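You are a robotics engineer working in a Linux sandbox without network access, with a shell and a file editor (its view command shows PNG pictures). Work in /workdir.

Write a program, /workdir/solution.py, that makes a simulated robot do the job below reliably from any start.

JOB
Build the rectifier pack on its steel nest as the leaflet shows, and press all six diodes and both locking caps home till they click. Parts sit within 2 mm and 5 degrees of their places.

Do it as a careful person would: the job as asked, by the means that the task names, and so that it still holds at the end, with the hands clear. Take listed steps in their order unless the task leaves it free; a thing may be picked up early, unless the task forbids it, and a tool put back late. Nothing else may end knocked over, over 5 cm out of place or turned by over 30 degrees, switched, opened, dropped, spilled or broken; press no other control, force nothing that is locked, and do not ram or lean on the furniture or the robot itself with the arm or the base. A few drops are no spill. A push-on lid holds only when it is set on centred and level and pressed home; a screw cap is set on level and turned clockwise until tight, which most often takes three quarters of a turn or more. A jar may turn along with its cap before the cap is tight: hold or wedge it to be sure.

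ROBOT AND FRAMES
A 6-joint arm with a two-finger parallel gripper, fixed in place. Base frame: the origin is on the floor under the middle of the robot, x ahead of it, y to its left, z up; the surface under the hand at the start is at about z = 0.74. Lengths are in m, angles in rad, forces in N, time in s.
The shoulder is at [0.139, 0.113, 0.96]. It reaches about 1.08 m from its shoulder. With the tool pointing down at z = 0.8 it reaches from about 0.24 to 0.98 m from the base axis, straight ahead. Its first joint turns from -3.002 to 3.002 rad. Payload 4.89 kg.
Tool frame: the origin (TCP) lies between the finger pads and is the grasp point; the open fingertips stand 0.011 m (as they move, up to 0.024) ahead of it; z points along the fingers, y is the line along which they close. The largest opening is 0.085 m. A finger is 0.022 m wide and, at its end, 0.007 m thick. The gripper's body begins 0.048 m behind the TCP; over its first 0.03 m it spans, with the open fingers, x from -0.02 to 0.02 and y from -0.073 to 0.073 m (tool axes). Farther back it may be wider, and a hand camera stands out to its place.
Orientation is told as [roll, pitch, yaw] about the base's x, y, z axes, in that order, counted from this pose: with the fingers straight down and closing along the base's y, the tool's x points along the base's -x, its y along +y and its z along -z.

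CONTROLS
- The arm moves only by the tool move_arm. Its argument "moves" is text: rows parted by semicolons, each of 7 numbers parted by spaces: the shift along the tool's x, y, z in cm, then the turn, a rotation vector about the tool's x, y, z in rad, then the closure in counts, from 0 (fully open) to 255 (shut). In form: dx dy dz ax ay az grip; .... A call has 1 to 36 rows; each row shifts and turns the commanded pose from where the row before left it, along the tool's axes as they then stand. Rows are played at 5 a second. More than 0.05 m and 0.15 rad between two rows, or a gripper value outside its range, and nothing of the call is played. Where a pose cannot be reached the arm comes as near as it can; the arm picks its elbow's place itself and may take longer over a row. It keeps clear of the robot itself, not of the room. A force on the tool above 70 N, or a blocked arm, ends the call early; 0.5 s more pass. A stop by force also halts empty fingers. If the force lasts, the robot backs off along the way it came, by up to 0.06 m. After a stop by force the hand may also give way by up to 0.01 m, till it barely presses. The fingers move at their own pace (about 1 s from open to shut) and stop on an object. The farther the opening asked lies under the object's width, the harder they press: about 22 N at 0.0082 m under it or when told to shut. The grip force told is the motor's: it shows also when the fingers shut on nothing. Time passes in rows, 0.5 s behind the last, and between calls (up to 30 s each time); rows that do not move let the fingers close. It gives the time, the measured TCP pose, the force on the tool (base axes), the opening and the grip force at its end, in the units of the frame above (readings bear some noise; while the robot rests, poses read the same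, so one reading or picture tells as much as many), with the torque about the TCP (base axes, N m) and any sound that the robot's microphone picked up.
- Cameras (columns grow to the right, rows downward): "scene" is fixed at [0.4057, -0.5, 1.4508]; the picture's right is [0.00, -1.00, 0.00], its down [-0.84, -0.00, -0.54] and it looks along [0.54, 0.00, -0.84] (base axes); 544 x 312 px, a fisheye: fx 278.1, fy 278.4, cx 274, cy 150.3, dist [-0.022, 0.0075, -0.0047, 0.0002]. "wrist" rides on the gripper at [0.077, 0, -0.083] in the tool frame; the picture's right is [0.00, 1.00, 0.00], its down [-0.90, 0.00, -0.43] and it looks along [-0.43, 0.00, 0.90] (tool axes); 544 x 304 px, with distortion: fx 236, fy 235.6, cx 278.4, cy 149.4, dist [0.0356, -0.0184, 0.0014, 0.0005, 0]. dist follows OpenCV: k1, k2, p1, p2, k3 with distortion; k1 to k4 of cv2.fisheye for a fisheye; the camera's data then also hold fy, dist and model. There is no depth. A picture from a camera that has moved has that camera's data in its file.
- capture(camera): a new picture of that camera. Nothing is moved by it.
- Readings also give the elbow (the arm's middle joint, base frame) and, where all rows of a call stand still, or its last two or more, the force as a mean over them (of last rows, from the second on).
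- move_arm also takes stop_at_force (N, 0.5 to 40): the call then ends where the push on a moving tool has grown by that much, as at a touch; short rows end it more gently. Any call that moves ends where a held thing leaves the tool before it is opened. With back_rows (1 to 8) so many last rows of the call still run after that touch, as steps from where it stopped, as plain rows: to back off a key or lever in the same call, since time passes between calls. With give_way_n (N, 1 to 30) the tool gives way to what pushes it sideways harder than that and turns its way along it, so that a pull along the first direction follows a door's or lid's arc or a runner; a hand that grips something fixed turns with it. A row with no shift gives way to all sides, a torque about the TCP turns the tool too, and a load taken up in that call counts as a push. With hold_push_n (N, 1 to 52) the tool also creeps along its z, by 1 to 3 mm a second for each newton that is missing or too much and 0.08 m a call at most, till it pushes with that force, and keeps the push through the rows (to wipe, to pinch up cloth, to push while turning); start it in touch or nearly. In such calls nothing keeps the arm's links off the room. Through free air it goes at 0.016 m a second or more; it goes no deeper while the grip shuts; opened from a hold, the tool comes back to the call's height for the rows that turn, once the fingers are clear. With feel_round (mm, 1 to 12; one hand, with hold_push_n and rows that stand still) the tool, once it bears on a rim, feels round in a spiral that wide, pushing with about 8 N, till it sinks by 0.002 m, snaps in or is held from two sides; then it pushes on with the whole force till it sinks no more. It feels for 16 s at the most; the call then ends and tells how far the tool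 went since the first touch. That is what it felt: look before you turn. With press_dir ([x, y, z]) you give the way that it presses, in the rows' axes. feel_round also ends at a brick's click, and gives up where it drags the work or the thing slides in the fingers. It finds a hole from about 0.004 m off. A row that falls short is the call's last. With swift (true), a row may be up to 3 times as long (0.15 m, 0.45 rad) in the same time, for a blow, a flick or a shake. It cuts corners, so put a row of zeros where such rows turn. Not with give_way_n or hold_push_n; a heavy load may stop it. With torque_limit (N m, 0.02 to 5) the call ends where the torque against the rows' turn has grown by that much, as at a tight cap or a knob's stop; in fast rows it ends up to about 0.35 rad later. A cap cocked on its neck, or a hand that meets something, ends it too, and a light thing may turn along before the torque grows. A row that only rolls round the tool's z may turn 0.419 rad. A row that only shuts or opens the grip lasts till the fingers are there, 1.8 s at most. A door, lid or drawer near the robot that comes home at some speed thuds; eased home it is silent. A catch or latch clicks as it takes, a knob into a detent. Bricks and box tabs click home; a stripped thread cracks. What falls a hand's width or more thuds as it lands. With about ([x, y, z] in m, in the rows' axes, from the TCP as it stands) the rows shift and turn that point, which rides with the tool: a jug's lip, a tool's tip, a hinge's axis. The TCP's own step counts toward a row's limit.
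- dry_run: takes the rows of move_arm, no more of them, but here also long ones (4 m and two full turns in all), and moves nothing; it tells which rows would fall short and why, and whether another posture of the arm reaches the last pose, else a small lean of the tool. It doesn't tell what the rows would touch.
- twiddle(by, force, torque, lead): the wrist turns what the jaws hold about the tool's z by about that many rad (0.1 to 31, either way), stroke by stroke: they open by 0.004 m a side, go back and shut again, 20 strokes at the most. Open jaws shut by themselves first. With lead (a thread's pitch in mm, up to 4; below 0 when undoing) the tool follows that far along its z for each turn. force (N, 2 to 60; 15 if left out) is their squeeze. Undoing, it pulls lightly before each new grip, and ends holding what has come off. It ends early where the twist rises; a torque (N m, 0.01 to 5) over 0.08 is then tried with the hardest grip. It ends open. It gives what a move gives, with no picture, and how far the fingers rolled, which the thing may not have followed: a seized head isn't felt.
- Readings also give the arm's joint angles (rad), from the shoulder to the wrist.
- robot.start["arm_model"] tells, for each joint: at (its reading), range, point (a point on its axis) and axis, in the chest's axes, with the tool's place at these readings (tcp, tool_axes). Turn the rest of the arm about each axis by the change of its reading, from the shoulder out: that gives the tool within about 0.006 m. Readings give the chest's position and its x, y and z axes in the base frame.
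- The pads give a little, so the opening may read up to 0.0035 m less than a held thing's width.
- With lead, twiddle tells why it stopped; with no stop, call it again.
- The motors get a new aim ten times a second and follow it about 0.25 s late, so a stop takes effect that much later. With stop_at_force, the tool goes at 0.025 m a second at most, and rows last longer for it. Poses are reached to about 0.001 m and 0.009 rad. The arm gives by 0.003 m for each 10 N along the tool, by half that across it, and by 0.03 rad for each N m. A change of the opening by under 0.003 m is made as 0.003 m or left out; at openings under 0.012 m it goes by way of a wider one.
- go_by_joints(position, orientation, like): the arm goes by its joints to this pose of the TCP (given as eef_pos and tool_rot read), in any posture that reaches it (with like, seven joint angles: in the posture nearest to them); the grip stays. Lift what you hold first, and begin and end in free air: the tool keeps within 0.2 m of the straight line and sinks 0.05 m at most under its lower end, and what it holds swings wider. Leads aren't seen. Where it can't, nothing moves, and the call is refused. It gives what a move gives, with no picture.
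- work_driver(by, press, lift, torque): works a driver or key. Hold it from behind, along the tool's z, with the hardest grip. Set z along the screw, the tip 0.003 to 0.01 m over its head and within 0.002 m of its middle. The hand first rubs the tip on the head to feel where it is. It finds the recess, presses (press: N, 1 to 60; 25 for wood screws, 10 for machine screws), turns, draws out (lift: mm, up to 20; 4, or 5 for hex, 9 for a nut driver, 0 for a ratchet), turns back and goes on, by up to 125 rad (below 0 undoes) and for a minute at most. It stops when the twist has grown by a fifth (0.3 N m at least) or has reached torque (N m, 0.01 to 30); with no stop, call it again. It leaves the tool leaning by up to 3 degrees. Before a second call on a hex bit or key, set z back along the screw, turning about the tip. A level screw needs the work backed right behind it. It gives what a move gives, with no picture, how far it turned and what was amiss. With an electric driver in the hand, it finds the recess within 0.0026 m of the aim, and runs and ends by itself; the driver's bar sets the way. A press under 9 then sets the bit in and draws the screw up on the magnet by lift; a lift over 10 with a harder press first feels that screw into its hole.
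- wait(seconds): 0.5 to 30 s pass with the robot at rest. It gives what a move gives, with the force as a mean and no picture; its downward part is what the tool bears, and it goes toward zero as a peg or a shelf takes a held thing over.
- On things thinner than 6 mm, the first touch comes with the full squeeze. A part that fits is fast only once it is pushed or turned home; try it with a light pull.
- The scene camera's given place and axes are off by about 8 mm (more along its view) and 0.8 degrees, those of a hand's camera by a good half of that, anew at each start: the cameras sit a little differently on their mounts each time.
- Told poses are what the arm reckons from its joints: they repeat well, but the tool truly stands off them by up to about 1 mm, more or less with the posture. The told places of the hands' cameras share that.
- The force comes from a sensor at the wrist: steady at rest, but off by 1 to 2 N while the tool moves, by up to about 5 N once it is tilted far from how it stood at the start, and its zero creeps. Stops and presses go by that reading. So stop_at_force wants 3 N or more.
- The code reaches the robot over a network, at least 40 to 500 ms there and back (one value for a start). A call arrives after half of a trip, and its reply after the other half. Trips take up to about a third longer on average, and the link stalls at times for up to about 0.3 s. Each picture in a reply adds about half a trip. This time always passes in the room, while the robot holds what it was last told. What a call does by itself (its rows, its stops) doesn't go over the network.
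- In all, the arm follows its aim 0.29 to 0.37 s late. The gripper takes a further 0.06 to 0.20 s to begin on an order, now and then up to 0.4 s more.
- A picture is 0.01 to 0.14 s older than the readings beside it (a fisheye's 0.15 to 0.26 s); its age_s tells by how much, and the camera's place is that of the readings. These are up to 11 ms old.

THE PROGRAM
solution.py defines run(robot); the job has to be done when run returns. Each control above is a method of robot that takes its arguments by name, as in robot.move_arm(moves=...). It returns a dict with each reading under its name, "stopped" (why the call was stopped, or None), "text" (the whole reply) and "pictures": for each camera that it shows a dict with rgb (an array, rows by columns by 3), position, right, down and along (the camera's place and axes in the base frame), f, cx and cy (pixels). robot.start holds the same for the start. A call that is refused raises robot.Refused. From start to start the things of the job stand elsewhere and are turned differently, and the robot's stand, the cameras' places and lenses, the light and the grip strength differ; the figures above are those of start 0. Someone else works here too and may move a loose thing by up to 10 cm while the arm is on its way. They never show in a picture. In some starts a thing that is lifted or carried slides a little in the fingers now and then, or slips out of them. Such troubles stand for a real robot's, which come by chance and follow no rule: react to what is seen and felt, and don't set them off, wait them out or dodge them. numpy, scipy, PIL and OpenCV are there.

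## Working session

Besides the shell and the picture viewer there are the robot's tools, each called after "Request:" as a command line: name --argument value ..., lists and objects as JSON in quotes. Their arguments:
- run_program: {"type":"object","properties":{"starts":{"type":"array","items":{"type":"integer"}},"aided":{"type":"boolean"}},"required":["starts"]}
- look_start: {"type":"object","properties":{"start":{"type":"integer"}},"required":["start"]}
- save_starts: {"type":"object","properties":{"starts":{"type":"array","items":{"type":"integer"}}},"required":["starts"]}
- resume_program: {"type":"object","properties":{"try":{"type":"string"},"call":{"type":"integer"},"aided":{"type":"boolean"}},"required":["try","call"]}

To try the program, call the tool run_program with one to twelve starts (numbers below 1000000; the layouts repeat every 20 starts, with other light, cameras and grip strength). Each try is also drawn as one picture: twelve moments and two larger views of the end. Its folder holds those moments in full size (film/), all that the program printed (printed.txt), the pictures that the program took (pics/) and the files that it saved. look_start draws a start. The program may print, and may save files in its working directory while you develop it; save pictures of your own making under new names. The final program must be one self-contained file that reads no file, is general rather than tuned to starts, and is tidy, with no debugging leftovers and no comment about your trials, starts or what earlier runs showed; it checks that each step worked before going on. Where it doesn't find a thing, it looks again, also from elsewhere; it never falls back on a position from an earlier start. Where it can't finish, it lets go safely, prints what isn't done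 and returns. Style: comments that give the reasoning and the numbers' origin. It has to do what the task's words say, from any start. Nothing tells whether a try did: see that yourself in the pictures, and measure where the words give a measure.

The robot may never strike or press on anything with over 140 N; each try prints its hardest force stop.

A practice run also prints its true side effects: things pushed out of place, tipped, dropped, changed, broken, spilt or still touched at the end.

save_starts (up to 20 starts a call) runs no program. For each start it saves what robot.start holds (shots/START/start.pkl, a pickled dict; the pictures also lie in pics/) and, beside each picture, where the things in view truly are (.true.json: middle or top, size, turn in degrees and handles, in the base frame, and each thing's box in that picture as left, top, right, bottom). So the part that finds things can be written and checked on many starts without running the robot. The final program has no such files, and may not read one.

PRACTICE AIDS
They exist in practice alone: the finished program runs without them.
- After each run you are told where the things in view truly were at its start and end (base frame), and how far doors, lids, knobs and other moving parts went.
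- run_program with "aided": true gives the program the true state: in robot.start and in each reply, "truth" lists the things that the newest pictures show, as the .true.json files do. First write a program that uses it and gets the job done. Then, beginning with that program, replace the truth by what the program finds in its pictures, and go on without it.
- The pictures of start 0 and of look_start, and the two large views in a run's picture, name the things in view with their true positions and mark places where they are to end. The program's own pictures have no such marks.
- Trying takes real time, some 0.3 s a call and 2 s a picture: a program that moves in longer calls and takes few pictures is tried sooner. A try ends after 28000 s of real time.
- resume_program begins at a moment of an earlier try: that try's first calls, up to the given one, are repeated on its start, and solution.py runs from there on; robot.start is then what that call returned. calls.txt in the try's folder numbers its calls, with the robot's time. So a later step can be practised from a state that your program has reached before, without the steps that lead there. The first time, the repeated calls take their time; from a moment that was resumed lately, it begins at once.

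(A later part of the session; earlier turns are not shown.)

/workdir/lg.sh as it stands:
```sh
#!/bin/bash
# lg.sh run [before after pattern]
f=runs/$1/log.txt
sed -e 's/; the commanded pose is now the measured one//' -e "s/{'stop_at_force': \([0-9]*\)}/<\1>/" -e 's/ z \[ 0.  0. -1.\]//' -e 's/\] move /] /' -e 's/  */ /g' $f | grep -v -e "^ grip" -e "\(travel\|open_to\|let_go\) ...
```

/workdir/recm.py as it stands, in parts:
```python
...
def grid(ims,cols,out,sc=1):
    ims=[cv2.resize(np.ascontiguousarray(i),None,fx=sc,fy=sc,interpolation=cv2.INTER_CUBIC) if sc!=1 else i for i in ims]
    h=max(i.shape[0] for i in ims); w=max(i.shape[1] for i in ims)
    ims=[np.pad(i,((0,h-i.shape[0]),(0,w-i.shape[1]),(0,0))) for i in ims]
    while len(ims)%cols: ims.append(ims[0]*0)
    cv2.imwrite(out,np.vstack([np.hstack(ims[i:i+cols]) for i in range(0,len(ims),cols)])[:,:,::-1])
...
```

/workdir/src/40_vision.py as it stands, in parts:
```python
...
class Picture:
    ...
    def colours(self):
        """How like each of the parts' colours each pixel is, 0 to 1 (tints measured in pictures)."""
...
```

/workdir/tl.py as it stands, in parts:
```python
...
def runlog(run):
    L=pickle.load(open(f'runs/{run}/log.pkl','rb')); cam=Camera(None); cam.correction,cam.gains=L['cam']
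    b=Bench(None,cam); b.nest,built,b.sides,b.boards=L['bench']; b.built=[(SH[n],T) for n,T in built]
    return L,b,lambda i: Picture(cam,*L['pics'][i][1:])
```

Request:
run_program --starts '[14,19,24,25,26,27,28,29,30,31,0,1]'

```text
start 14: the program ran to its end; ended at 685 s after 341 calls; force stops 0; side effects: none; picture: runs/020_start14/film.png
truly, at the start (base frame, m): large heat sink middle [0.545, 0.034, 0.754], turned -86.0 degrees; lead frame middle [0.676, 0.242, 0.744], turned -109.0 degrees; small heat sink middle [0.792, 0.085, 0.747], turned 65.0 degrees; black diode middle [0.764, -0.237, 0.746], turned 78.0 degrees; black diode middle [0.641, -0.078, 0.746], turned 55.0 degrees; black diode middle [0.708, -0.158, 0.746], turned 12.0 degrees; red diode middle [0.778, 0.178, 0.746], turned -159.0 degrees; red diode middle [0.515, -0.091, 0.746], turned 159.0 degrees; red diode middle [0.824, 0.005, 0.746], turned -130.0 degrees; locking cap middle [0.732, -0.201, 0.746], turned 27.0 degrees; locking cap middle [0.838, -0.051, 0.746], turned 47.0 degrees
truly, at the end (base frame, m): large heat sink middle [0.697, 0.03, 0.77], turned -90.0 degrees; lead frame middle [0.694, 0.032, 0.766], turned -89.0 degrees; small heat sink middle [0.691, 0.031, 0.777], turned -89.0 degrees; black diode middle [0.729, 0.03, 0.768], turned 14.0 degrees; black diode middle [0.707, 0.073, 0.768], turned 72.0 degrees; black diode middle [0.707, -0.012, 0.768], turned 76.0 degrees; red diode middle [0.693, 0.054, 0.782], turned 63.0 degrees; red diode middle [0.694, 0.007, 0.782], turned 117.0 degrees; red diode middle [0.706, 0.031, 0.782], turned -32.0 degrees; locking cap middle [0.672, -0.006, 0.782], turned 34.0 degrees; locking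 cap middle [0.672, 0.066, 0.782], turned 54.0 degrees; rectifier leaflet middle [0.988, -0.034, 0.873], turned -97.0 degrees; bearing carton middle [0.702, 0.355, 0.748], turned -85.0 degrees; regulator carton middle [0.587, 0.355, 0.75], turned -4.0 degrees; brush carton middle [0.797, 0.44, 0.748], turned -98.0 degrees
truly, parts that move: brown mailer right inner wall turns from 90 (shut) to 0 (open) degrees: 0 at the start, 0 to 0 on the way, 0 at the end; brown mailer right wall top turns from 90 (shut) to 0 (open) degrees: 0 at the start, 0 to 0 on the way, 0 at the end; brown mailer right back ear turns from 90 (shut) to 0 (open) degrees: 0 at the start, 0 to 0 on the way, 0 at the end; brown mailer right outer wall turns from 90 (shut) to 0 (open) degrees: -0 at the start, -0 to -0 on the way, -0 at the end; brown mailer right front ear turns from 90 (shut) to 0 (open) degrees: -0 at the start, -0 to -0 on the way, -0 at the end
real s 667 cpu 43 pics 64 left 0 ['the fingers missed the red diode'] []

start 19: the program ran to its end; ended at 822 s after 394 calls; force stops 0; side effects: none; picture: runs/020_start19/film.png
truly, at the start (base frame, m): large heat sink middle [0.624, 0.195, 0.754], turned 77.0 degrees; lead frame middle [0.783, 0.268, 0.744], turned 170.0 degrees; small heat sink middle [0.816, 0.369, 0.747], turned -8.0 degrees; black diode middle [0.851, 0.161, 0.746], turned 4.0 degrees; black diode middle [0.61, -0.182, 0.746], turned 108.0 degrees; black diode middle [0.749, -0.042, 0.746], turned -130.0 degrees; red diode middle [0.817, 0.158, 0.746], turned -105.0 degrees; red diode middle [0.771, 0.024, 0.746], turned 10.0 degrees; red diode middle [0.702, -0.089, 0.746], turned 164.0 degrees; locking cap middle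 [0.712, -0.04, 0.746], turned -90.0 degrees; locking cap middle [0.588, -0.046, 0.746], turned -174.0 degrees
truly, at the end (base frame, m): large heat sink middle [0.747, 0.13, 0.77], turned -90.0 degrees; lead frame middle [0.744, 0.132, 0.766], turned -90.0 degrees; small heat sink middle [0.741, 0.131, 0.777], turned -90.0 degrees; black diode middle [0.757, 0.173, 0.768], turned -58.0 degrees; black diode middle [0.779, 0.13, 0.768], turned 104.0 degrees; black diode middle [0.757, 0.087, 0.768], turned 134.0 degrees; red diode middle [0.744, 0.154, 0.782], turned 98.0 degrees; red diode middle [0.757, 0.131, 0.782], turned 103.0 degrees; red diode middle [0.744, 0.107, 0.782], turned 113.0 degrees; locking cap middle [0.722, 0.094, 0.782], turned -83.0 degrees; locking cap middle [0.722, 0.166, 0.782], turned -164.0 degrees; rectifier leaflet middle [0.993, 0.012, 0.873], turned -87.0 degrees; bearing carton middle [0.752, 0.455, 0.748], turned -85.0 degrees; regulator carton middle [0.637, 0.455, 0.75], turned -4.0 degrees; brush carton middle [0.847, 0.54, 0.748], turned -98.0 degrees; brown mailer right inner wall middle [0.683, 0.562, 0.741], turned to 0.0 degrees (shut 90.0, open 0.0)
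truly, parts that move: brown mailer right inner wall turns from 90 (shut) to 0 (open) degrees: 0 at the start, 0 to 0 on the way, 0 at the end; brown mailer right wall top turns from 90 (shut) to 0 (open) degrees: 0 at the start, 0 to 0 on the way, 0 at the end; brown mailer right back ear turns from 90 (shut) to 0 (open) degrees: 0 at the start, 0 to 0 on the way, 0 at the end; brown mailer right outer wall turns from 90 (shut) to 0 (open) degrees: -0 at the start, -0 to -0 on the way, -0 at the end; brown mailer right lid wing turns from 90 (shut) to 0 (open) degrees: 0 at the start, 0 to 0 on the way, 0 at the end; brown mailer right front ear turns from 90 (shut) to 0 (open) degrees: -0 at the start, -0 to -0 on the way, -0 at the end; brown mailer back wall turns from 90 (shut) to 0 (open) degrees: -0 at the start, -0 to -0 on the way, -0 at the end; brown mailer lid turns from 90 (shut) to 0 (open) degrees: -0 at the start, -0 to -0 on the way, -0 at the end
real s 753 cpu 56 pics 68 left 0 ['the fingers missed the black diode'] []

start 24: the program ran to its end; ended at 739 s after 375 calls; force stops 0; side effects: none; picture: runs/020_start24/film.png
truly, at the start (base frame, m): large heat sink middle [0.549, 0.23, 0.754], turned 92.0 degrees; lead frame middle [0.674, 0.173, 0.744], turned -130.0 degrees; small heat sink middle [0.735, -0.124, 0.747], turned -89.0 degrees; black diode middle [0.724, 0.081, 0.746], turned -91.0 degrees; black diode middle [0.556, 0.039, 0.746], turned -117.0 degrees; black diode middle [0.489, 0.021, 0.746], turned 92.0 degrees; red diode middle [0.486, 0.07, 0.746], turned 52.0 degrees; red diode middle [0.758, 0.097, 0.746], turned -97.0 degrees; red diode middle [0.804, 0.012, 0.746], turned 46.0 degrees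; locking cap middle [0.596, -0.173, 0.746], turned -97.0 degrees; locking cap middle [0.575, -0.247, 0.746], turned -37.0 degrees
truly, at the end (base frame, m): large heat sink middle [0.647, 0.03, 0.77], turned -90.0 degrees; lead frame middle [0.644, 0.032, 0.766], turned -90.0 degrees; small heat sink middle [0.642, 0.03, 0.777], turned -90.0 degrees; black diode middle [0.679, 0.03, 0.768], turned 15.0 degrees; black diode middle [0.657, -0.012, 0.768], turned -143.0 degrees; black diode middle [0.657, 0.073, 0.768], turned 37.0 degrees; red diode middle [0.644, 0.054, 0.782], turned 76.0 degrees; red diode middle [0.657, 0.03, 0.782], turned 119.0 degrees; red diode middle [0.644, 0.006, 0.782], turned 107.0 degrees; locking cap middle [0.622, -0.006, 0.782], turned -87.0 degrees; locking cap middle [0.622, 0.066, 0.782], turned -30.0 degrees; bearing carton middle [0.652, 0.355, 0.748], turned -85.0 degrees; regulator carton middle [0.537, 0.355, 0.75], turned -4.0 degrees; rectifier leaflet middle [0.977, 0.0, 0.873], turned -100.0 degrees; brush carton middle [0.747, 0.44, 0.748], turned -98.0 degrees
truly, parts that move: brown mailer right inner wall turns from 90 (shut) to 0 (open) degrees: 0 at the start, 0 to 0 on the way, 0 at the end; brown mailer right wall top turns from 90 (shut) to 0 (open) degrees: 0 at the start, 0 to 0 on the way, 0 at the end; brown mailer right back ear turns from 90 (shut) to 0 (open) degrees: 0 at the start, 0 to 0 on the way, 0 at the end; brown mailer right outer wall turns from 90 (shut) to 0 (open) degrees: -0 at the start, -0 to -0 on the way, -0 at the end
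real s 721 cpu 51 pics 68 left 0 ['the fingers missed the black diode'] []

start 25: the program ran to its end; ended at 793 s after 345 calls; force stops 0; side effects: none; picture: runs/020_start25/film.png
truly, at the start (base frame, m): large heat sink middle [0.568, 0.074, 0.754], turned -93.0 degrees; lead frame middle [0.671, 0.214, 0.744], turned 30.0 degrees; small heat sink middle [0.753, -0.118, 0.747], turned 179.0 degrees; black diode middle [0.801, 0.161, 0.746], turned 45.0 degrees; black diode middle [0.773, -0.222, 0.746], turned -5.0 degrees; red diode middle [0.6, -0.094, 0.746], turned 41.0 degrees; locking cap middle [0.711, -0.216, 0.746], turned -155.0 degrees; locking cap middle [0.651, -0.084, 0.746], turned 178.0 degrees; regulator carton middle [0.587, 0.355, 0.75], turned -4.0 degrees; bearing carton middle [0.702, 0.355, 0.748], turned -85.0 degrees; brown mailer right inner wall middle [0.633, 0.462, 0.741], turned to 0.0 degrees (shut 90.0, open 0.0); brown mailer right wall top middle [0.633, 0.499, 0.741], turned to 0.0 degrees (shut 90.0, open 0.0); brown mailer right front ear middle [0.543, 0.55, 0.741], turned to -0.0 degrees (shut 90.0, open 0.0); brown mailer right outer wall middle [0.633, 0.537, 0.741], turned to -0.0 degrees (shut 90.0, open 0.0); brush carton middle [0.797, 0.44, 0.748], turned -98.0 degrees; brown mailer right back ear middle [0.723, 0.55, 0.741], turned to 0.0 degrees (shut 90.0, open 0.0)
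truly, at the end (base frame, m): large heat sink middle [0.697, 0.03, 0.77], turned -90.0 degrees; lead frame middle [0.694, 0.032, 0.766], turned -90.0 degrees; small heat sink middle [0.691, 0.03, 0.777], turned -90.0 degrees; black diode middle [0.729, 0.03, 0.768], turned -9.0 degrees; black diode middle [0.707, -0.013, 0.768], turned 88.0 degrees; black diode middle [0.707, 0.073, 0.768], turned 69.0 degrees; red diode middle [0.694, 0.053, 0.782], turned 61.0 degrees; red diode middle [0.694, 0.006, 0.782], turned 110.0 degrees; red diode middle [0.707, 0.03, 0.782], turned -15.0 degrees; locking cap middle [0.672, 0.066, 0.782], turned -149.0 degrees; locking cap middle [0.672, -0.006, 0.782], turned -131.0 degrees; bearing carton middle [0.702, 0.355, 0.748], turned -85.0 degrees; regulator carton middle [0.587, 0.355, 0.75], turned -4.0 degrees; rectifier leaflet middle [1.026, -0.013, 0.873], turned -75.0 degrees; brush carton middle [0.797, 0.44, 0.748], turned -98.0 degrees; brown mailer right inner wall middle [0.633, 0.462, 0.741], turned to 0.0 degrees (shut 90.0, open 0.0)
truly, parts that move: brown mailer right inner wall turns from 90 (shut) to 0 (open) degrees: 0 at the start, 0 to 0 on the way, 0 at the end; brown mailer right wall top turns from 90 (shut) to 0 (open) degrees: 0 at the start, 0 to 0 on the way, 0 at the end; brown mailer right front ear turns from 90 (shut) to 0 (open) degrees: -0 at the start, -0 to -0 on the way, -0 at the end; brown mailer right outer wall turns from 90 (shut) to 0 (open) degrees: -0 at the start, -0 to -0 on the way, -0 at the end; brown mailer right back ear turns from 90 (shut) to 0 (open) degrees: 0 at the start, 0 to 0 on the way, 0 at the end; brown mailer right lid wing turns from 90 (shut) to 0 (open)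 degrees: 0 at the start, 0 to 0 on the way, 0 at the end; brown mailer back wall turns from 90 (shut) to 0 (open) degrees: -0 at the start, -0 to -0 on the way, -0 at the end
real s 720 cpu 41 pics 64 left 0 ['row 4: the held thing left the tool'] []

start 26: the program ran to its end; ended at 765 s after 338 calls; force stops 0; side effects: none; picture: runs/020_start26/film.png
truly, at the start (base frame, m): large heat sink middle [0.605, 0.131, 0.754], turned -90.0 degrees; lead frame middle [0.746, 0.075, 0.744], turned 179.0 degrees; small heat sink middle [0.889, 0.205, 0.747], turned 166.0 degrees; black diode middle [0.586, -0.095, 0.746], turned -114.0 degrees; black diode middle [0.678, -0.01, 0.746], turned -102.0 degrees; black diode middle [0.616, -0.17, 0.746], turned -149.0 degrees; red diode middle [0.613, -0.235, 0.746], turned -125.0 degrees; red diode middle [0.834, -0.202, 0.746], turned 39.0 degrees; red diode middle [0.829, -0.271, 0.746], turned 95.0 degrees; locking cap middle [0.637, -0.292, 0.746], turned -94.0 degrees
truly, at the end (base frame, m): large heat sink middle [0.747, -0.07, 0.77], turned -90.0 degrees; lead frame middle [0.743, -0.068, 0.766], turned -90.0 degrees; small heat sink middle [0.741, -0.07, 0.777], turned -90.0 degrees; black diode middle [0.757, -0.113, 0.768], turned 97.0 degrees; black diode middle [0.757, -0.028, 0.768], turned 69.0 degrees; black diode middle [0.779, -0.07, 0.768], turned 16.0 degrees; red diode middle [0.744, -0.094, 0.782], turned 91.0 degrees; red diode middle [0.756, -0.07, 0.782], turned -5.0 degrees; red diode middle [0.743, -0.046, 0.782], turned -140.0 degrees; locking cap middle [0.722, -0.106, 0.782], turned -103.0 degrees; locking cap middle [0.722, -0.035, 0.782], turned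 18.0 degrees; rectifier leaflet middle [1.026, -0.116, 0.873], turned -98.0 degrees; bearing carton middle [0.752, 0.255, 0.748], turned -85.0 degrees; regulator carton middle [0.637, 0.255, 0.75], turned -4.0 degrees; brush carton middle [0.847, 0.34, 0.748], turned -98.0 degrees; brown mailer right inner wall middle [0.683, 0.362, 0.741], turned to 0.0 degrees (shut 90.0, open 0.0)
truly, parts that move: brown mailer right inner wall turns from 90 (shut) to 0 (open) degrees: 0 at the start, 0 to 0 on the way, 0 at the end; brown mailer right wall top turns from 90 (shut) to 0 (open) degrees: 0 at the start, 0 to 0 on the way, 0 at the end; brown mailer right back ear turns from 90 (shut) to 0 (open) degrees: 0 at the start, 0 to 0 on the way, 0 at the end; brown mailer right outer wall turns from 90 (shut) to 0 (open) degrees: -0 at the start, -0 to -0 on the way, -0 at the end; brown mailer right front ear turns from 90 (shut) to 0 (open) degrees: -0 at the start, -0 to -0 on the way, -0 at the end; brown mailer right lid wing turns from 90 (shut) to 0 (open) degrees: 0 at the start, 0 to 0 on the way, 0 at the end; brown mailer front wall turns from 90 (shut) to 0 (open) degrees: 0 at the start, 0 to 0 on the way, 0 at the end; brown mailer lid turns from 90 (shut) to 0 (open) degrees: -0 at the start, -0 to -0 on the way, -0 at the end
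real s 674 cpu 40 pics 61 left 0 ['row 9: the held thing left the tool'] []

start 27: the program ran to its end; ended at 849 s after 409 calls; force stops 0; side effects: none; picture: runs/020_start27/film.png
truly, at the start (base frame, m): large heat sink middle [0.654, 0.229, 0.754], turned 2.0 degrees; lead frame middle [0.809, 0.246, 0.744], turned -68.0 degrees; small heat sink middle [0.68, 0.021, 0.747], turned 31.0 degrees; black diode middle [0.727, -0.268, 0.746], turned 175.0 degrees; black diode middle [0.872, -0.068, 0.746], turned -62.0 degrees; black diode middle [0.825, -0.023, 0.746], turned 179.0 degrees; red diode middle [0.908, -0.012, 0.746], turned -93.0 degrees; red diode middle [0.682, -0.05, 0.746], turned -10.0 degrees; locking cap middle [0.68, 0.102, 0.746], turned -21.0 degrees; locking cap middle [0.826, -0.137, 0.746], turned -42.0 degrees
truly, at the end (base frame, m): large heat sink middle [0.797, 0.08, 0.77], turned -90.0 degrees; lead frame middle [0.794, 0.082, 0.766], turned -90.0 degrees; small heat sink middle [0.791, 0.081, 0.777], turned -90.0 degrees; black diode middle [0.829, 0.08, 0.768], turned -78.0 degrees; black diode middle [0.807, 0.123, 0.768], turned -150.0 degrees; black diode middle [0.807, 0.038, 0.768], turned 147.0 degrees; red diode middle [0.794, 0.104, 0.782], turned 92.0 degrees; red diode middle [0.794, 0.057, 0.782], turned 82.0 degrees; red diode middle [0.806, 0.081, 0.782], turned -90.0 degrees; locking cap middle [0.772, 0.116, 0.782], turned -12.0 degrees; locking cap middle [0.772, 0.045, 0.782], turned -34.0 degrees; rectifier leaflet middle [1.081, 0.129, 0.873], turned -80.0 degrees; bearing carton middle [0.802, 0.405, 0.748], turned -85.0 degrees; regulator carton middle [0.687,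 0.405, 0.75], turned -4.0 degrees; brush carton middle [0.897, 0.49, 0.748], turned -98.0 degrees
truly, parts that move: brown mailer right inner wall turns from 90 (shut) to 0 (open) degrees: 0 at the start, 0 to 0 on the way, 0 at the end; brown mailer right wall top turns from 90 (shut) to 0 (open) degrees: 0 at the start, 0 to 0 on the way, 0 at the end; brown mailer right outer wall turns from 90 (shut) to 0 (open) degrees: -0 at the start, -0 to -0 on the way, -0 at the end; brown mailer right back ear turns from 90 (shut) to 0 (open) degrees: 0 at the start, 0 to 0 on the way, 0 at the end
real s 775 cpu 53 pics 75 left 0 ['the black diode slid in the fingers', 'row 12: the held thing left the tool', 'the red diode slid in the fingers'] []

start 28: the program ran to its end; ended at 834 s after 390 calls; force stops 0; side effects: none; picture: runs/020_start28/film.png
truly, at the start (base frame, m): large heat sink middle [0.655, 0.171, 0.754], turned -98.0 degrees; lead frame middle [0.826, 0.204, 0.744], turned -71.0 degrees; small heat sink middle [0.667, 0.005, 0.747], turned -5.0 degrees; black diode middle [0.887, -0.118, 0.746], turned -139.0 degrees; black diode middle [0.864, -0.282, 0.746], turned 142.0 degrees; black diode middle [0.641, 0.066, 0.746], turned 90.0 degrees; red diode middle [0.777, -0.225, 0.746], turned 173.0 degrees; red diode middle [0.91, -0.017, 0.746], turned -29.0 degrees; red diode middle [0.849, -0.08, 0.746], turned -148.0 degrees; locking cap middle [0.669, -0.091, 0.746], turned -162.0 degrees; locking cap middle [0.612, -0.252, 0.746], turned -87.0 degrees
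truly, at the end (base frame, m): large heat sink middle [0.797, 0.03, 0.77], turned -90.0 degrees; lead frame middle [0.793, 0.032, 0.766], turned -90.0 degrees; small heat sink middle [0.79, 0.03, 0.777], turned -90.0 degrees; black diode middle [0.829, 0.03, 0.768], turned -28.0 degrees; black diode middle [0.806, -0.013, 0.768], turned 79.0 degrees; black diode middle [0.807, 0.073, 0.768], turned 37.0 degrees; red diode middle [0.805, 0.03, 0.782], turned 13.0 degrees; red diode middle [0.793, 0.054, 0.782], turned 40.0 degrees; red diode middle [0.793, 0.007, 0.782], turned 100.0 degrees; locking cap middle [0.772, -0.005, 0.782], turned -171.0 degrees; locking cap middle [0.772, 0.066, 0.782], turned -85.0 degrees; rectifier leaflet middle [1.04, -0.008, 0.873], turned -91.0 degrees; bearing carton middle [0.802, 0.355, 0.748], turned -85.0 degrees; regulator carton middle [0.687, 0.355, 0.75], turned -4.0 degrees; brush carton middle [0.897, 0.44, 0.748], turned -98.0 degrees; brown mailer right inner wall middle [0.733, 0.462, 0.741], turned to 0.0 degrees (shut 90.0, open 0.0)
truly, parts that move: brown mailer right inner wall turns from 90 (shut) to 0 (open) degrees: 0 at the start, 0 to 0 on the way, 0 at the end; brown mailer right wall top turns from 90 (shut) to 0 (open) degrees: 0 at the start, 0 to 0 on the way, 0 at the end
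real s 833 cpu 126 pics 73 left 0 ['a finger came down on something beside the lead frame', "the locking cap doesn't sit in its place", 'row 3: the held thing left the tool'] []

start 29: the program ran to its end; ended at 656 s after 340 calls; force stops 0; side effects: none; picture: runs/020_start29/film.png
truly, at the start (base frame, m): large heat sink middle [0.69, 0.175, 0.754], turned -143.0 degrees; lead frame middle [0.724, -0.209, 0.744], turned -170.0 degrees; small heat sink middle [0.849, 0.114, 0.747], turned 170.0 degrees; black diode middle [0.569, -0.059, 0.746], turned 171.0 degrees; black diode middle [0.604, 0.046, 0.746], turned -31.0 degrees; red diode middle [0.633, -0.103, 0.746], turned 142.0 degrees; red diode middle [0.862, -0.089, 0.746], turned -10.0 degrees; locking cap middle [0.898, -0.199, 0.746], turned 147.0 degrees; regulator carton middle [0.637, 0.305, 0.75], turned -4.0 degrees; bearing carton middle [0.752, 0.305, 0.748], turned -85.0 degrees; brown mailer right inner wall middle [0.683, 0.412, 0.741], turned to 0.0 degrees (shut 90.0, open 0.0); brown mailer right wall top middle [0.683, 0.449, 0.741], turned to 0.0 degrees (shut 90.0, open 0.0); brown mailer right front ear middle [0.593, 0.5, 0.741], turned to -0.0 degrees (shut 90.0, open 0.0); brown mailer right outer wall middle [0.683, 0.487, 0.741], turned to -0.0 degrees (shut 90.0, open 0.0); brush carton middle [0.847, 0.39, 0.748], turned -98.0 degrees; brown mailer right back ear middle [0.773, 0.5, 0.741], turned to 0.0 degrees (shut 90.0, open 0.0)
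truly, at the end (base frame, m): large heat sink middle [0.747, -0.02, 0.77], turned -90.0 degrees; lead frame middle [0.744, -0.018, 0.766], turned -90.0 degrees; small heat sink middle [0.741, -0.02, 0.777], turned -90.0 degrees; black diode middle [0.757, -0.062, 0.768], turned 77.0 degrees; black diode middle [0.757, 0.023, 0.768], turned 62.0 degrees; black diode middle [0.779, -0.02, 0.768], turned 16.0 degrees; red diode middle [0.756, -0.02, 0.782], turned -15.0 degrees; red diode middle [0.744, -0.044, 0.782], turned 108.0 degrees; red diode middle [0.744, 0.004, 0.782], turned 41.0 degrees; locking cap middle [0.722, -0.055, 0.782], turned 156.0 degrees; locking cap middle [0.722, 0.016, 0.782], turned 170.0 degrees; bearing carton middle [0.752, 0.305, 0.748], turned -85.0 degrees; regulator carton middle [0.637, 0.305, 0.75], turned -4.0 degrees; rectifier leaflet middle [1.068, 0.038, 0.873], turned -85.0 degrees; brush carton middle [0.847, 0.39, 0.748], turned -98.0 degrees; brown mailer right inner wall middle [0.683, 0.412, 0.741], turned to 0.0 degrees (shut 90.0, open 0.0)
truly, parts that move: brown mailer right inner wall turns from 90 (shut) to 0 (open) degrees: 0 at the start, 0 to 0 on the way, 0 at the end; brown mailer right wall top turns from 90 (shut) to 0 (open) degrees: 0 at the start, 0 to 0 on the way, 0 at the end; brown mailer right front ear turns from 90 (shut) to 0 (open) degrees: -0 at the start, -0 to -0 on the way, -0 at the end; brown mailer right outer wall turns from 90 (shut) to 0 (open) degrees: -0 at the start, -0 to -0 on the way, -0 at the end; brown mailer right back ear turns from 90 (shut) to 0 (open) degrees: 0 at the start, 0 to 0 on the way, 0 at the end; brown mailer right lid wing turns from 90 (shut) to 0 (open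) degrees: 0 at the start, 0 to 0 on the way, 0 at the end
real s 632 cpu 40 pics 63 left 0 ['the fingers missed the black diode'] []

start 30: the program ran to its end; ended at 856 s after 365 calls; force stops 0; side effects: none; picture: runs/020_start30/film.png
truly, at the start (base frame, m): large heat sink middle [0.557, 0.266, 0.754], turned -77.0 degrees; lead frame middle [0.714, 0.306, 0.744], turned -99.0 degrees; small heat sink middle [0.84, 0.292, 0.747], turned -178.0 degrees; black diode middle [0.52, 0.156, 0.746], turned 112.0 degrees; black diode middle [0.757, -0.009, 0.746], turned -120.0 degrees; black diode middle [0.641, 0.231, 0.746], turned -64.0 degrees; red diode middle [0.822, 0.064, 0.746], turned 151.0 degrees; red diode middle [0.707, -0.011, 0.746], turned 159.0 degrees; locking cap middle [0.632, -0.051, 0.746], turned -165.0 degrees; locking cap middle [0.628, 0.075, 0.746], turned -41.0 degrees; regulator carton middle [0.587, 0.455, 0.75], turned -4.0 degrees; bearing carton middle [0.702, 0.455, 0.748], turned -85.0 degrees; brown mailer right inner wall middle [0.633, 0.562, 0.741], turned to 0.0 degrees (shut 90.0, open 0.0); brown mailer right wall top middle [0.633, 0.599, 0.741], turned to 0.0 degrees (shut 90.0, open 0.0); brown mailer right front ear middle [0.543, 0.65, 0.741], turned to -0.0 degrees (shut 90.0, open 0.0); brown mailer right outer wall middle [0.633, 0.637, 0.741], turned to -0.0 degrees (shut 90.0, open 0.0)
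truly, at the end (base frame, m): large heat sink middle [0.697, 0.13, 0.77], turned -90.0 degrees; lead frame middle [0.694, 0.132, 0.766], turned -90.0 degrees; small heat sink middle [0.691, 0.13, 0.777], turned -90.0 degrees; black diode middle [0.707, 0.088, 0.768], turned 128.0 degrees; black diode middle [0.707, 0.173, 0.768], turned 76.0 degrees; black diode middle [0.729, 0.13, 0.768], turned 106.0 degrees; red diode middle [0.694, 0.107, 0.782], turned 110.0 degrees; red diode middle [0.694, 0.154, 0.782], turned 57.0 degrees; red diode middle [0.707, 0.13, 0.782], turned 14.0 degrees; locking cap middle [0.672, 0.095, 0.782], turned -158.0 degrees; locking cap middle [0.672, 0.166, 0.782], turned -33.0 degrees; bearing carton middle [0.702, 0.455, 0.748], turned -85.0 degrees; regulator carton middle [0.587, 0.455, 0.75], turned -4.0 degrees; rectifier leaflet middle [0.981, -0.021, 0.873], turned -81.0 degrees; brush carton middle [0.797, 0.54, 0.748], turned -98.0 degrees
truly, parts that move: brown mailer right inner wall turns from 90 (shut) to 0 (open) degrees: 0 at the start, 0 to 0 on the way, 0 at the end; brown mailer right wall top turns from 90 (shut) to 0 (open) degrees: 0 at the start, 0 to 0 on the way, 0 at the end; brown mailer right front ear turns from 90 (shut) to 0 (open) degrees: -0 at the start, -0 to -0 on the way, -0 at the end; brown mailer right outer wall turns from 90 (shut) to 0 (open) degrees: -0 at the start, -0 to -0 on the way, -0 at the end; brown mailer right back ear turns from 90 (shut) to 0 (open) degrees: 0 at the start, 0 to 0 on the way, 0 at the end
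real s 775 cpu 57 pics 68 left 0 ['a finger came down on something beside the locking cap'] []

start 31: the program ran to its end; ended at 790 s after 366 calls; force stops 0; side effects: none; picture: runs/020_start31/film.png
truly, at the start (base frame, m): large heat sink middle [0.618, 0.221, 0.754], turned -5.0 degrees; lead frame middle [0.788, 0.295, 0.744], turned -136.0 degrees; small heat sink middle [0.873, 0.187, 0.747], turned 167.0 degrees; black diode middle [0.812, -0.125, 0.746], turned 60.0 degrees; black diode middle [0.833, -0.076, 0.746], turned -29.0 degrees; black diode middle [0.903, -0.066, 0.746], turned 7.0 degrees; red diode middle [0.856, 0.112, 0.746], turned 53.0 degrees; red diode middle [0.63, 0.114, 0.746], turned -110.0 degrees; red diode middle [0.618, -0.077, 0.746], turned -142.0 degrees; locking cap middle [0.605, -0.27, 0.746], turned 49.0 degrees
truly, at the end (base frame, m): large heat sink middle [0.747, 0.08, 0.77], turned -90.0 degrees; lead frame middle [0.744, 0.082, 0.766], turned -90.0 degrees; small heat sink middle [0.741, 0.08, 0.777], turned -90.0 degrees; black diode middle [0.757, 0.123, 0.768], turned 43.0 degrees; black diode middle [0.779, 0.08, 0.768], turned 107.0 degrees; black diode middle [0.757, 0.038, 0.768], turned 104.0 degrees; red diode middle [0.744, 0.104, 0.782], turned 71.0 degrees; red diode middle [0.757, 0.08, 0.782], turned -18.0 degrees; red diode middle [0.744, 0.056, 0.782], turned 111.0 degrees; locking cap middle [0.722, 0.116, 0.782], turned 42.0 degrees; locking cap middle [0.722, 0.045, 0.782], turned -81.0 degrees; bearing carton middle [0.752, 0.405, 0.748], turned -85.0 degrees; regulator carton middle [0.637, 0.405, 0.75], turned -4.0 degrees; rectifier leaflet middle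 [1.072, 0.04, 0.873], turned -94.0 degrees; brush carton middle [0.847, 0.49, 0.748], turned -98.0 degrees; brown mailer right inner wall middle [0.683, 0.512, 0.741], turned to 0.0 degrees (shut 90.0, open 0.0)
truly, parts that move: brown mailer right inner wall turns from 90 (shut) to 0 (open) degrees: 0 at the start, 0 to 0 on the way, 0 at the end; brown mailer right wall top turns from 90 (shut) to 0 (open) degrees: 0 at the start, 0 to 0 on the way, 0 at the end; brown mailer right back ear turns from 90 (shut) to 0 (open) degrees: 0 at the start, 0 to 0 on the way, 0 at the end; brown mailer right outer wall turns from 90 (shut) to 0 (open) degrees: -0 at the start, -0 to -0 on the way, -0 at the end; brown mailer right lid wing turns from 90 (shut) to 0 (open) degrees: 0 at the start, 0 to 0 on the way, 0 at the end; brown mailer right front ear turns from 90 (shut) to 0 (open) degrees: -0 at the start, -0 to -0 on the way, -0 at the end; brown mailer lid turns from 90 (shut) to 0 (open) degrees: -0 at the start, -0 to -0 on the way, -0 at the end
real s 735 cpu 47 pics 63 left 0 [] []

start 0: the program ran to its end; ended at 706 s after 360 calls; force stops 0; side effects: none; picture: runs/020_start0/film.png
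truly, at the start (base frame, m): large heat sink middle [0.531, -0.284, 0.754], turned -166.0 degrees; lead frame middle [0.703, -0.299, 0.744], turned -153.0 degrees; small heat sink middle [0.749, -0.397, 0.747], turned -146.0 degrees; black diode middle [0.477, -0.53, 0.746], turned 153.0 degrees; black diode middle [0.44, -0.414, 0.746], turned -168.0 degrees; black diode middle [0.355, -0.628, 0.746], turned 86.0 degrees; red diode middle [0.664, -0.53, 0.746], turned 90.0 degrees; red diode middle [0.348, -0.485, 0.746], turned -35.0 degrees; locking cap middle [0.555, -0.544, 0.746], turned 0.0 degrees; regulator carton middle [0.702, -0.128, 0.75], turned -49.0 degrees; bearing carton middle [0.783, -0.21, 0.748], turned -130.0 degrees; brown mailer right inner wall middle [0.81, -0.085, 0.741], turned to 0.0 degrees (shut 90.0, open 0.0); brown mailer right wall top middle [0.836, -0.059, 0.741], turned to 0.0 degrees (shut 90.0, open 0.0)
truly, at the end (base frame, m): large heat sink middle [0.55, -0.436, 0.77], turned -135.0 degrees; lead frame middle [0.549, -0.432, 0.766], turned -135.0 degrees; small heat sink middle [0.545, -0.432, 0.777], turned -135.0 degrees; black diode middle [0.572, -0.459, 0.768], turned 58.0 degrees; black diode middle [0.587, -0.413, 0.768], turned -5.0 degrees; black diode middle [0.527, -0.473, 0.768], turned 47.0 degrees; red diode middle [0.564, -0.418, 0.782], turned 24.0 degrees; red diode middle [0.556, -0.443, 0.782], turned 57.0 degrees; red diode middle [0.531, -0.451, 0.782], turned 63.0 degrees; locking cap middle [0.507, -0.444, 0.782], turned -8.0 degrees; locking cap middle [0.557, -0.393, 0.782], turned 115.0 degrees; bearing carton middle [0.783, -0.21, 0.748], turned -130.0 degrees; regulator carton middle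 [0.702, -0.128, 0.75], turned -49.0 degrees; rectifier leaflet middle [0.711, -0.726, 0.873], turned -133.0 degrees; brush carton middle [0.91, -0.217, 0.748], turned -143.0 degrees; brown mailer right inner wall middle [0.81, -0.085, 0.741], turned to 0.0 degrees (shut 90.0, open 0.0)
truly, parts that move: brown mailer right inner wall turns from 90 (shut) to 0 (open) degrees: 0 at the start, 0 to 0 on the way, 0 at the end; brown mailer right wall top turns from 90 (shut) to 0 (open) degrees: 0 at the start, 0 to 0 on the way, 0 at the end; brown mailer right back ear turns from 90 (shut) to 0 (open) degrees: 0 at the start, 0 to 0 on the way, 0 at the end; brown mailer right outer wall turns from 90 (shut) to 0 (open) degrees: -0 at the start, -0 to -0 on the way, -0 at the end; brown mailer right front ear turns from 90 (shut) to 0 (open) degrees: -0 at the start, -0 to -0 on the way, -0 at the end; brown mailer right lid wing turns from 90 (shut) to 0 (open) degrees: 0 at the start, 0 to 0 on the way, 0 at the end; brown mailer back wall turns from 90 (shut) to 0 (open) degrees: -0 at the start, -0 to -0 on the way, -0 at the end
real s 685 cpu 55 pics 65 left 0 ['row 9: the held thing left the tool'] []

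start 1: the program ran to its end; ended at 757 s after 372 calls; force stops 0; side effects: none; picture: runs/020_start1/film.png
truly, at the start (base frame, m): large heat sink middle [0.661, 0.18, 0.754], turned -105.0 degrees; lead frame middle [0.694, 0.328, 0.744], turned -164.0 degrees; small heat sink middle [0.82, 0.299, 0.747], turned -132.0 degrees; black diode middle [0.743, 0.228, 0.746], turned -84.0 degrees; black diode middle [0.637, -0.026, 0.746], turned -55.0 degrees; black diode middle [0.765, -0.031, 0.746], turned -136.0 degrees; red diode middle [0.787, -0.132, 0.746], turned -13.0 degrees; red diode middle [0.718, -0.077, 0.746], turned -85.0 degrees; locking cap middle [0.633, -0.071, 0.746], turned -94.0 degrees; locking cap middle [0.713, -0.13, 0.746], turned 79.0 degrees
truly, at the end (base frame, m): large heat sink middle [0.797, 0.13, 0.77], turned -90.0 degrees; lead frame middle [0.794, 0.132, 0.766], turned -90.0 degrees; small heat sink middle [0.792, 0.13, 0.777], turned -90.0 degrees; black diode middle [0.829, 0.13, 0.768], turned 12.0 degrees; black diode middle [0.807, 0.087, 0.768], turned 114.0 degrees; black diode middle [0.807, 0.173, 0.768], turned 70.0 degrees; red diode middle [0.795, 0.106, 0.782], turned 109.0 degrees; red diode middle [0.795, 0.154, 0.782], turned -80.0 degrees; red diode middle [0.807, 0.13, 0.782], turned -5.0 degrees; locking cap middle [0.772, 0.166, 0.782], turned -89.0 degrees; locking cap middle [0.772, 0.094, 0.782], turned 89.0 degrees; bearing carton middle [0.802, 0.455, 0.748], turned -85.0 degrees; regulator carton middle [0.687, 0.455, 0.75], turned -4.0 degrees; rectifier leaflet middle [1.096, 0.028, 0.873], turned -104.0 degrees; brush carton middle [0.897, 0.54, 0.748],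 turned -98.0 degrees; brown mailer right inner wall middle [0.733, 0.562, 0.741], turned to 0.0 degrees (shut 90.0, open 0.0)
truly, parts that move: brown mailer right inner wall turns from 90 (shut) to 0 (open) degrees: 0 at the start, 0 to 0 on the way, 0 at the end; brown mailer right wall top turns from 90 (shut) to 0 (open) degrees: 0 at the start, 0 to 0 on the way, 0 at the end; brown mailer right outer wall turns from 90 (shut) to 0 (open) degrees: -0 at the start, -0 to -0 on the way, -0 at the end; brown mailer right back ear turns from 90 (shut) to 0 (open) degrees: 0 at the start, 0 to 0 on the way, 0 at the end; brown mailer right lid wing turns from 90 (shut) to 0 (open) degrees: 0 at the start, 0 to 0 on the way, 0 at the end; brown mailer right front ear turns from 90 (shut) to 0 (open) degrees: -0 at the start, -0 to -0 on the way, -0 at the end
real s 704 cpu 49 pics 68 left 0 ['row 6: the held thing left the tool'] []
```

```bash
cd /workdir; cp -r src old/src_020; for r in runs/020_*; do echo "$r: $(grep '  pack' $r/log.txt | awk '{printf "%s ", $2}') | $(grep '  left' $r/log.txt | awk '{printf "%.1f ", $2}') | $(grep 'take/open_to' $r/log.txt | grep -o '[0-9]*N' | sort -u | tr '\n' ' ')"; done; ./lg.sh 020_start28 16 22 "doesn't sit"
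```

```text
runs/020_start0: 0.43 0.5 0.59 0.49 0.44 0.49 0.56 0.48 0.45 0.55 0.54  | 0.4 3.5 2.6 3.2 0.4 0.3 3.1 2.3 2.8 1.9 2.3  | 0N 19N 20N 21N 22N 
runs/020_start1: 0.37 0.61 0.55 0.52 0.39 0.46 0.49 0.5 0.47 0.52 0.53  | 0.5 4.0 3.9 3.7 0.6 0.5 2.7 2.3 2.5 2.2 1.4  | 0N 30N 31N 32N 33N 
runs/020_start14: 0.54 0.49 0.49 0.54 0.36 0.58 0.5 0.52 0.49 0.5 0.53  | 0.9 4.0 4.4 3.5 1.1 0.9 3.0 2.8 3.4 2.2 1.9  | 0N 32N 33N 35N 36N 
runs/020_start19: 0.36 0.57 0.54 0.56 0.43 0.51 0.53 0.46 0.48 0.49 0.51  | 0.1 2.8 2.9 2.3 0.4 0.5 3.0 2.9 3.0 1.9 2.2  | 0N 24N 26N 27N 28N 29N 30N 31N 
runs/020_start24: 0.37 0.5 0.57 0.55 0.47 0.48 0.52 0.51 0.47 0.51 0.53  | 0.5 3.7 3.4 3.4 0.1 0.3 2.8 2.5 2.8 2.5 1.9  | 0N 24N 32N 33N 34N 36N 37N 
runs/020_start25: 0.48 0.42 0.57 0.5 0.5 0.54 0.52 0.53 0.46 0.51 0.51  | 0.8 3.1 3.4 3.6 0.6 0.5 2.8 3.1 2.6 2.2 2.2  | 0N 24N 25N 26N 27N 28N 
runs/020_start26: 0.46 0.54 0.58 0.58 0.54 0.57 0.5 0.54 0.51 0.54 0.58  | 0.6 3.7 3.1 3.4 0.7 0.3 2.5 2.5 3.4 2.3 1.7  | 0N 37N 38N 39N 40N 41N 42N 43N 44N 
runs/020_start27: 0.51 0.46 0.42 0.41 0.45 0.43 0.38 0.38 0.41 0.39 0.43  | 0.5 4.2 4.0 4.0 0.8 1.0 3.4 3.0 2.5 2.5 1.9  | 0N 19N 20N 21N 22N 23N 
runs/020_start28: 0.49 0.49 0.61 0.54 0.53 0.49 0.54 0.59 0.58 0.57 0.58  | 0.7 3.0 2.8 3.6 0.3 0.3 2.6 2.5 3.1 1.4 2.7  | 0N 31N 32N 33N 34N 36N 
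runs/020_start29: 0.45 0.47 0.61 0.47 0.47 0.52 0.53 0.57 0.44 0.52 0.49  | 0.4 3.2 2.9 3.0 0.8 0.7 2.4 3.0 2.6 1.8 2.3  | 0N 37N 38N 39N 40N 41N 44N 45N 46N 
runs/020_start30: 0.5 0.59 0.59 0.56 0.51 0.49 0.53 0.57 0.58 0.55 0.58  | 0.3 2.8 2.7 2.4 0.2 0.1 2.4 2.5 3.4 2.1 1.8  | 0N 35N 36N 37N 38N 39N 40N 
runs/020_start31: 0.6 0.55 0.49 0.55 0.41 0.44 0.49 0.52 0.45 0.52 0.56  | 0.7 2.9 2.9 4.0 0.6 0.8 3.3 2.9 2.9 2.0 2.5  | 0N 37N 39N 40N 41N 42N 43N 44N 45N 
 press -0.02
[354] pic 65 approach
 found locking cap 1.10 [-166.4 -280.7 0. ] yaw -0.1 z [0. 0. 1.]
 take locking cap put [-166.4 -280.7 30.3] yaw 179.8 open 25.0 cost 0.00
[356] take/feel <5> tips [-166.6 -280.3 6.6] gap 24.7 0N F [-0.7 -0.8 0.3] 
[358] pic 66 take
 held locking cap moved [-0.39 0.13 0. ] [ 0. 0. -0.] agree 0.80 like 1.01
[359] take tips [-167. -280.4 62.1] gap 13.9 31N F [-0.7 -1. -0.4] 
[361] pic 67 put/sight
 held locking cap moved [0.03 0.02 0. ] [-0. -0. -0.] agree 0.80 like 0.83
 pack 0.58 [0.21 0.47 0. 0. 0. 0.16]
[362] put tips [-4.9 35.1 67.6] gap 13.9 32N F [-0.7 -0.2 -0.1] 
[363] put/feel <8> tips [-4.8 35.7 45. ] gap 13.9 32N F [-1. 0.9 0.3] 
 left 2.7 [ 0.85 0. 2.7 -2.69 4.67 -2.9 ]
[368] pic 68 look_at_pack
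 sits 0.44
Trying again: the locking cap doesn't sit in its place
[370] pic 69 recover/look_at_pack
 sits 0.44
[372] pic 70 recover/look_round
[374] pic 71 recover/look_round
 free locking cap 0.39 [-36.2 26.4 9.2] yaw 161.4 z [ 0.73 -0.31 0.6 ]
 free locking cap 0.81 [-5.4 35.7 38.7] yaw 30.2 z [0.06 0.02 1. ]
 free locking cap 0.11 [ 4.7 160. 2.8] yaw -150.3 z [-0.35 -0.08 0.93]
 free locking cap 0.28 [24. 57.4 21.4] yaw -138.4 z [-0.69 -0.68 0.24]
 free locking cap 0.30 [-35. -57.4 20.2] yaw -89.5 z [-0.08 -0.38 0.92]
 free locking cap 0.05 [ 23. 150.7 1.6] yaw 149.8 z [-0.37 0.22 0.9 ]
 free locking cap 0.39 [ -2.1 -19.9 36.8] yaw -118.7 z [-0.4 -0.91 0.06]
 free locking cap 0.52 [-16.5 46.6 19.2] yaw -162.0 z [0.81 0.35 0.47]
 free locking cap 0.35 [12.2 58. 57.8] yaw -89.3 z [ 0.19 -0.78 -0.59]
 free locking cap 0.49 [-15.2 -53.8 20.4] yaw -100.4 z [0.33 0.94 0.13]
 free locking cap 0.19 [ 6.8 -54. 24. ] yaw 11.7 z [ 0.99 0.14 -0.06]
 free locking cap 0.21 [-10.7 -83.3 -1.9] yaw 89.6 z [ 0.08 -0.89 0.45]
 free locking cap 0.30 [32.9 71.5 25.9] yaw -162.0 z [-0.7 -0.36 0.62]
 take locking cap shift [-5. 35.8 63.9] yaw 164.8 open 25.3 cost 0.50
[377] recover/retrieve/take/feel <5> tips [-4.8 35.7 40. ] gap 25.7 0N F [-0.4 0. 0.5] 
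[379] recover/retrieve/take tips [-4.4 35.9 62. ] gap 3.1 0N F [-1.1 -0.4 -0.6] stopped in row 3: the held thing left the tool 
Trying again: stopped in row 3: the held thing left the tool
[384] pic 72 recover/look_at_pack
```

```bash
cd /workdir && for s in 14 19 24 29; do echo "== $s"; grep -B6 -A12 "Trying" runs/020_start$s/log.txt | grep -e found -e "  take" -e "take/open" -e Trying | cut -c1-130 | head -6; done; ./lg.sh 020_start27 7 0 "slid"
```

```text
== 14
   take red diode tip [145.4 -26.2  25.6] yaw -129.8 z [ 0.  0. -1.] open 23.5 cost 0.00
[179] move take/open_to  tips [145.3 -25.8   1.4] gap 0.8 0N F [-0.7  0.   0.4]  
Trying again: the fingers missed the red diode
   found red diode 0.84 [124.8  27.8   6.3] yaw -39.8 z [ 0.77 -0.64  0.  ]
   found red diode 0.82 [124.6  28.9   6.3] yaw -38.2 z [ 0.79 -0.62  0.  ]
   found red diode 0.78 [109.3 152.4   6.3] yaw -162.2 z [-0.95 -0.31  0.  ]
== 19
   take black diode shift [120.6  30.5  25.6] yaw 179.9 z [ 0.  0. -1.] open 24.1 cost 0.62
[123] move take/open_to  tips [120.5  30.1   1.1] gap 1.9 0N F [0.4 0.  0.3]  
Trying again: the fingers missed the black diode
   found black diode 0.69 [116.8 113.1   6.3] yaw -1.2 z [ 1.   -0.02  0.  ]
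   found black diode 0.66 [116.9 112.8   6.3] yaw -0.9 z [ 1.   -0.01  0.  ]
== 24
   take black diode tip [-71.7   7.8  25.6] yaw -116.7 z [ 0.  0. -1.] open 23.5 cost 0.00
[86] move take/open_to  tips [-71.6   7.5   1.2] gap 1.9 0N F [0.8 0.9 0.4]  
Trying again: the fingers missed the black diode
   found black diode 0.71 [-58.1  85.5   6.3] yaw -44.4 z [ 0.71 -0.7   0.  ]
   found black diode 0.77 [-137.9  -18.4    6.3] yaw 94.5 z [-0.08  1.    0.  ]
   found black diode 0.69 [-137.3  -18.1    6.3] yaw 94.2 z [-0.07  1.    0.  ]
== 29
   take black diode tip [183.  -25.8  25.6] yaw -65.7 z [ 0.  0. -1.] open 23.5 cost 0.00
[73] move take/open_to  tips [183.  -26.    1.5] gap 1.9 0N F [0.1 0.1 0.2]  
Trying again: the fingers missed the black diode
   found black diode 0.72 [188.8 -68.1   6.3] yaw -89.6 z [ 0.01 -1.    0.  ]
   found black diode 0.78 [188.3 -67.7   6.3] yaw -84.5 z [ 0.1 -1.   0. ]
   found black diode 0.74 [187.4 -67.1   6.3] yaw -82.4 z [ 0.13 -0.99  0.  ]
 take black diode put [ -29.9 -205.6 32.6] yaw 179.9 open 22.1 cost 0.00
[62] take/feel <5> tips [ -30. -205.5 8.3] gap 22.1 0N F [-0.7 -0.5 -0.1] 
[64] pic 13 take
 held black diode moved [-0.19 -0.11 0. ] [ 0. 0. -0.] agree 0.31 like 0.58
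[65] take tips [ -30.1 -205.5 62.3] gap 11.2 23N F [-0.5 -0.7 -0.8] 
[67] pic 14 put/sight
 held black diode moved [ 1.23 -0.48 0. ] [ 0. 0. -0.] agree 0.45 like 0.70
Trying again: the black diode slid in the fingers
--
 take red diode put [-109.5 -46.5 32.6] yaw 179.9 open 22.1 cost 0.00
[249] take/feel <5> tips [-109.8 -47.2 7.9] gap 22.1 0N F [-1.1 -0.8 0.3] 
[251] pic 46 take
 held red diode moved [-0.08 0.11 0. ] [0. 0. 0.] agree 0.25 like 0.61
[252] take tips [-109.6 -47. 62.1] gap 11.6 23N F [-0.9 -0.5 -0.3] 
[254] pic 47 put/sight
 held red diode moved [ 1.01 -0.11 0. ] [0. 0. 0.] agree 0.40 like 0.62
Trying again: the red diode slid in the fingers
```

```bash
cd /workdir && grep -A8 "\[384\]" runs/020_start28/log.txt | cut -c1-150; grep "  sits" runs/020_start28/log.txt | awk '{printf "%s ", $2}'; cat > t_v.py <<'EOF'
from tl import *
L,b,P=runlog(sys.argv[1]); ims=[]
for i in map(int,sys.argv[2].split(',')):
    p=P(i); a=cv2.resize(p.data['rgb'][40:190,170:390],None,fx=3,fy=3,interpolation=cv2.INTER_CUBIC)
    c=cv2.resize((p.colours[sys.argv[3]][40:190,170:390]*255).astype(np.uint8),None,fx=3,fy=3)
    ims+=[a,np.dstack([c]*3)]
recm.grid(ims,2,'v/a.png')
EOF
python3 t_v.py 020_start28 68,72 cream
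```

```text
[384] pic 72 recover/look_at_pack
    sits 0.58
[385] move recover/finish/press/travel  tips [-4.8 35.7 60.1] gap 4.8 0N F [-0.9 -0.6  0.1]  
[386] move recover/finish/press/feel {'stop_at_force': 4} tips [-4.9 35.9 51.1] gap 4.8 0N F [-0.6 -0.6  0. ]  
[387] move recover/finish/press/feel {'stop_at_force': 26} tips [-4.5 36.1 48.1] gap 2.9 1N F [-1.6 -0.4  4.3] stopped in row 20: TOUCH ['heard: snap'
    press 0.08
[388] move recover/finish/press/let_go/open_to  tips [-4.5 36.  48.1] gap 10.1 0N F [-0.1 -0.5  0. ]  
[389] move recover/finish/press/let_go  tips [-4.5 35.9 61.9] gap 10.1 0N F [-0.4 -0.4 -0.8]  
The pack is built; all six diodes and both caps are home.
0.68 0.79 0.86 0.88 0.8 0.68 0.85 0.92 0.94 0.79 0.44 0.44 0.58 
```

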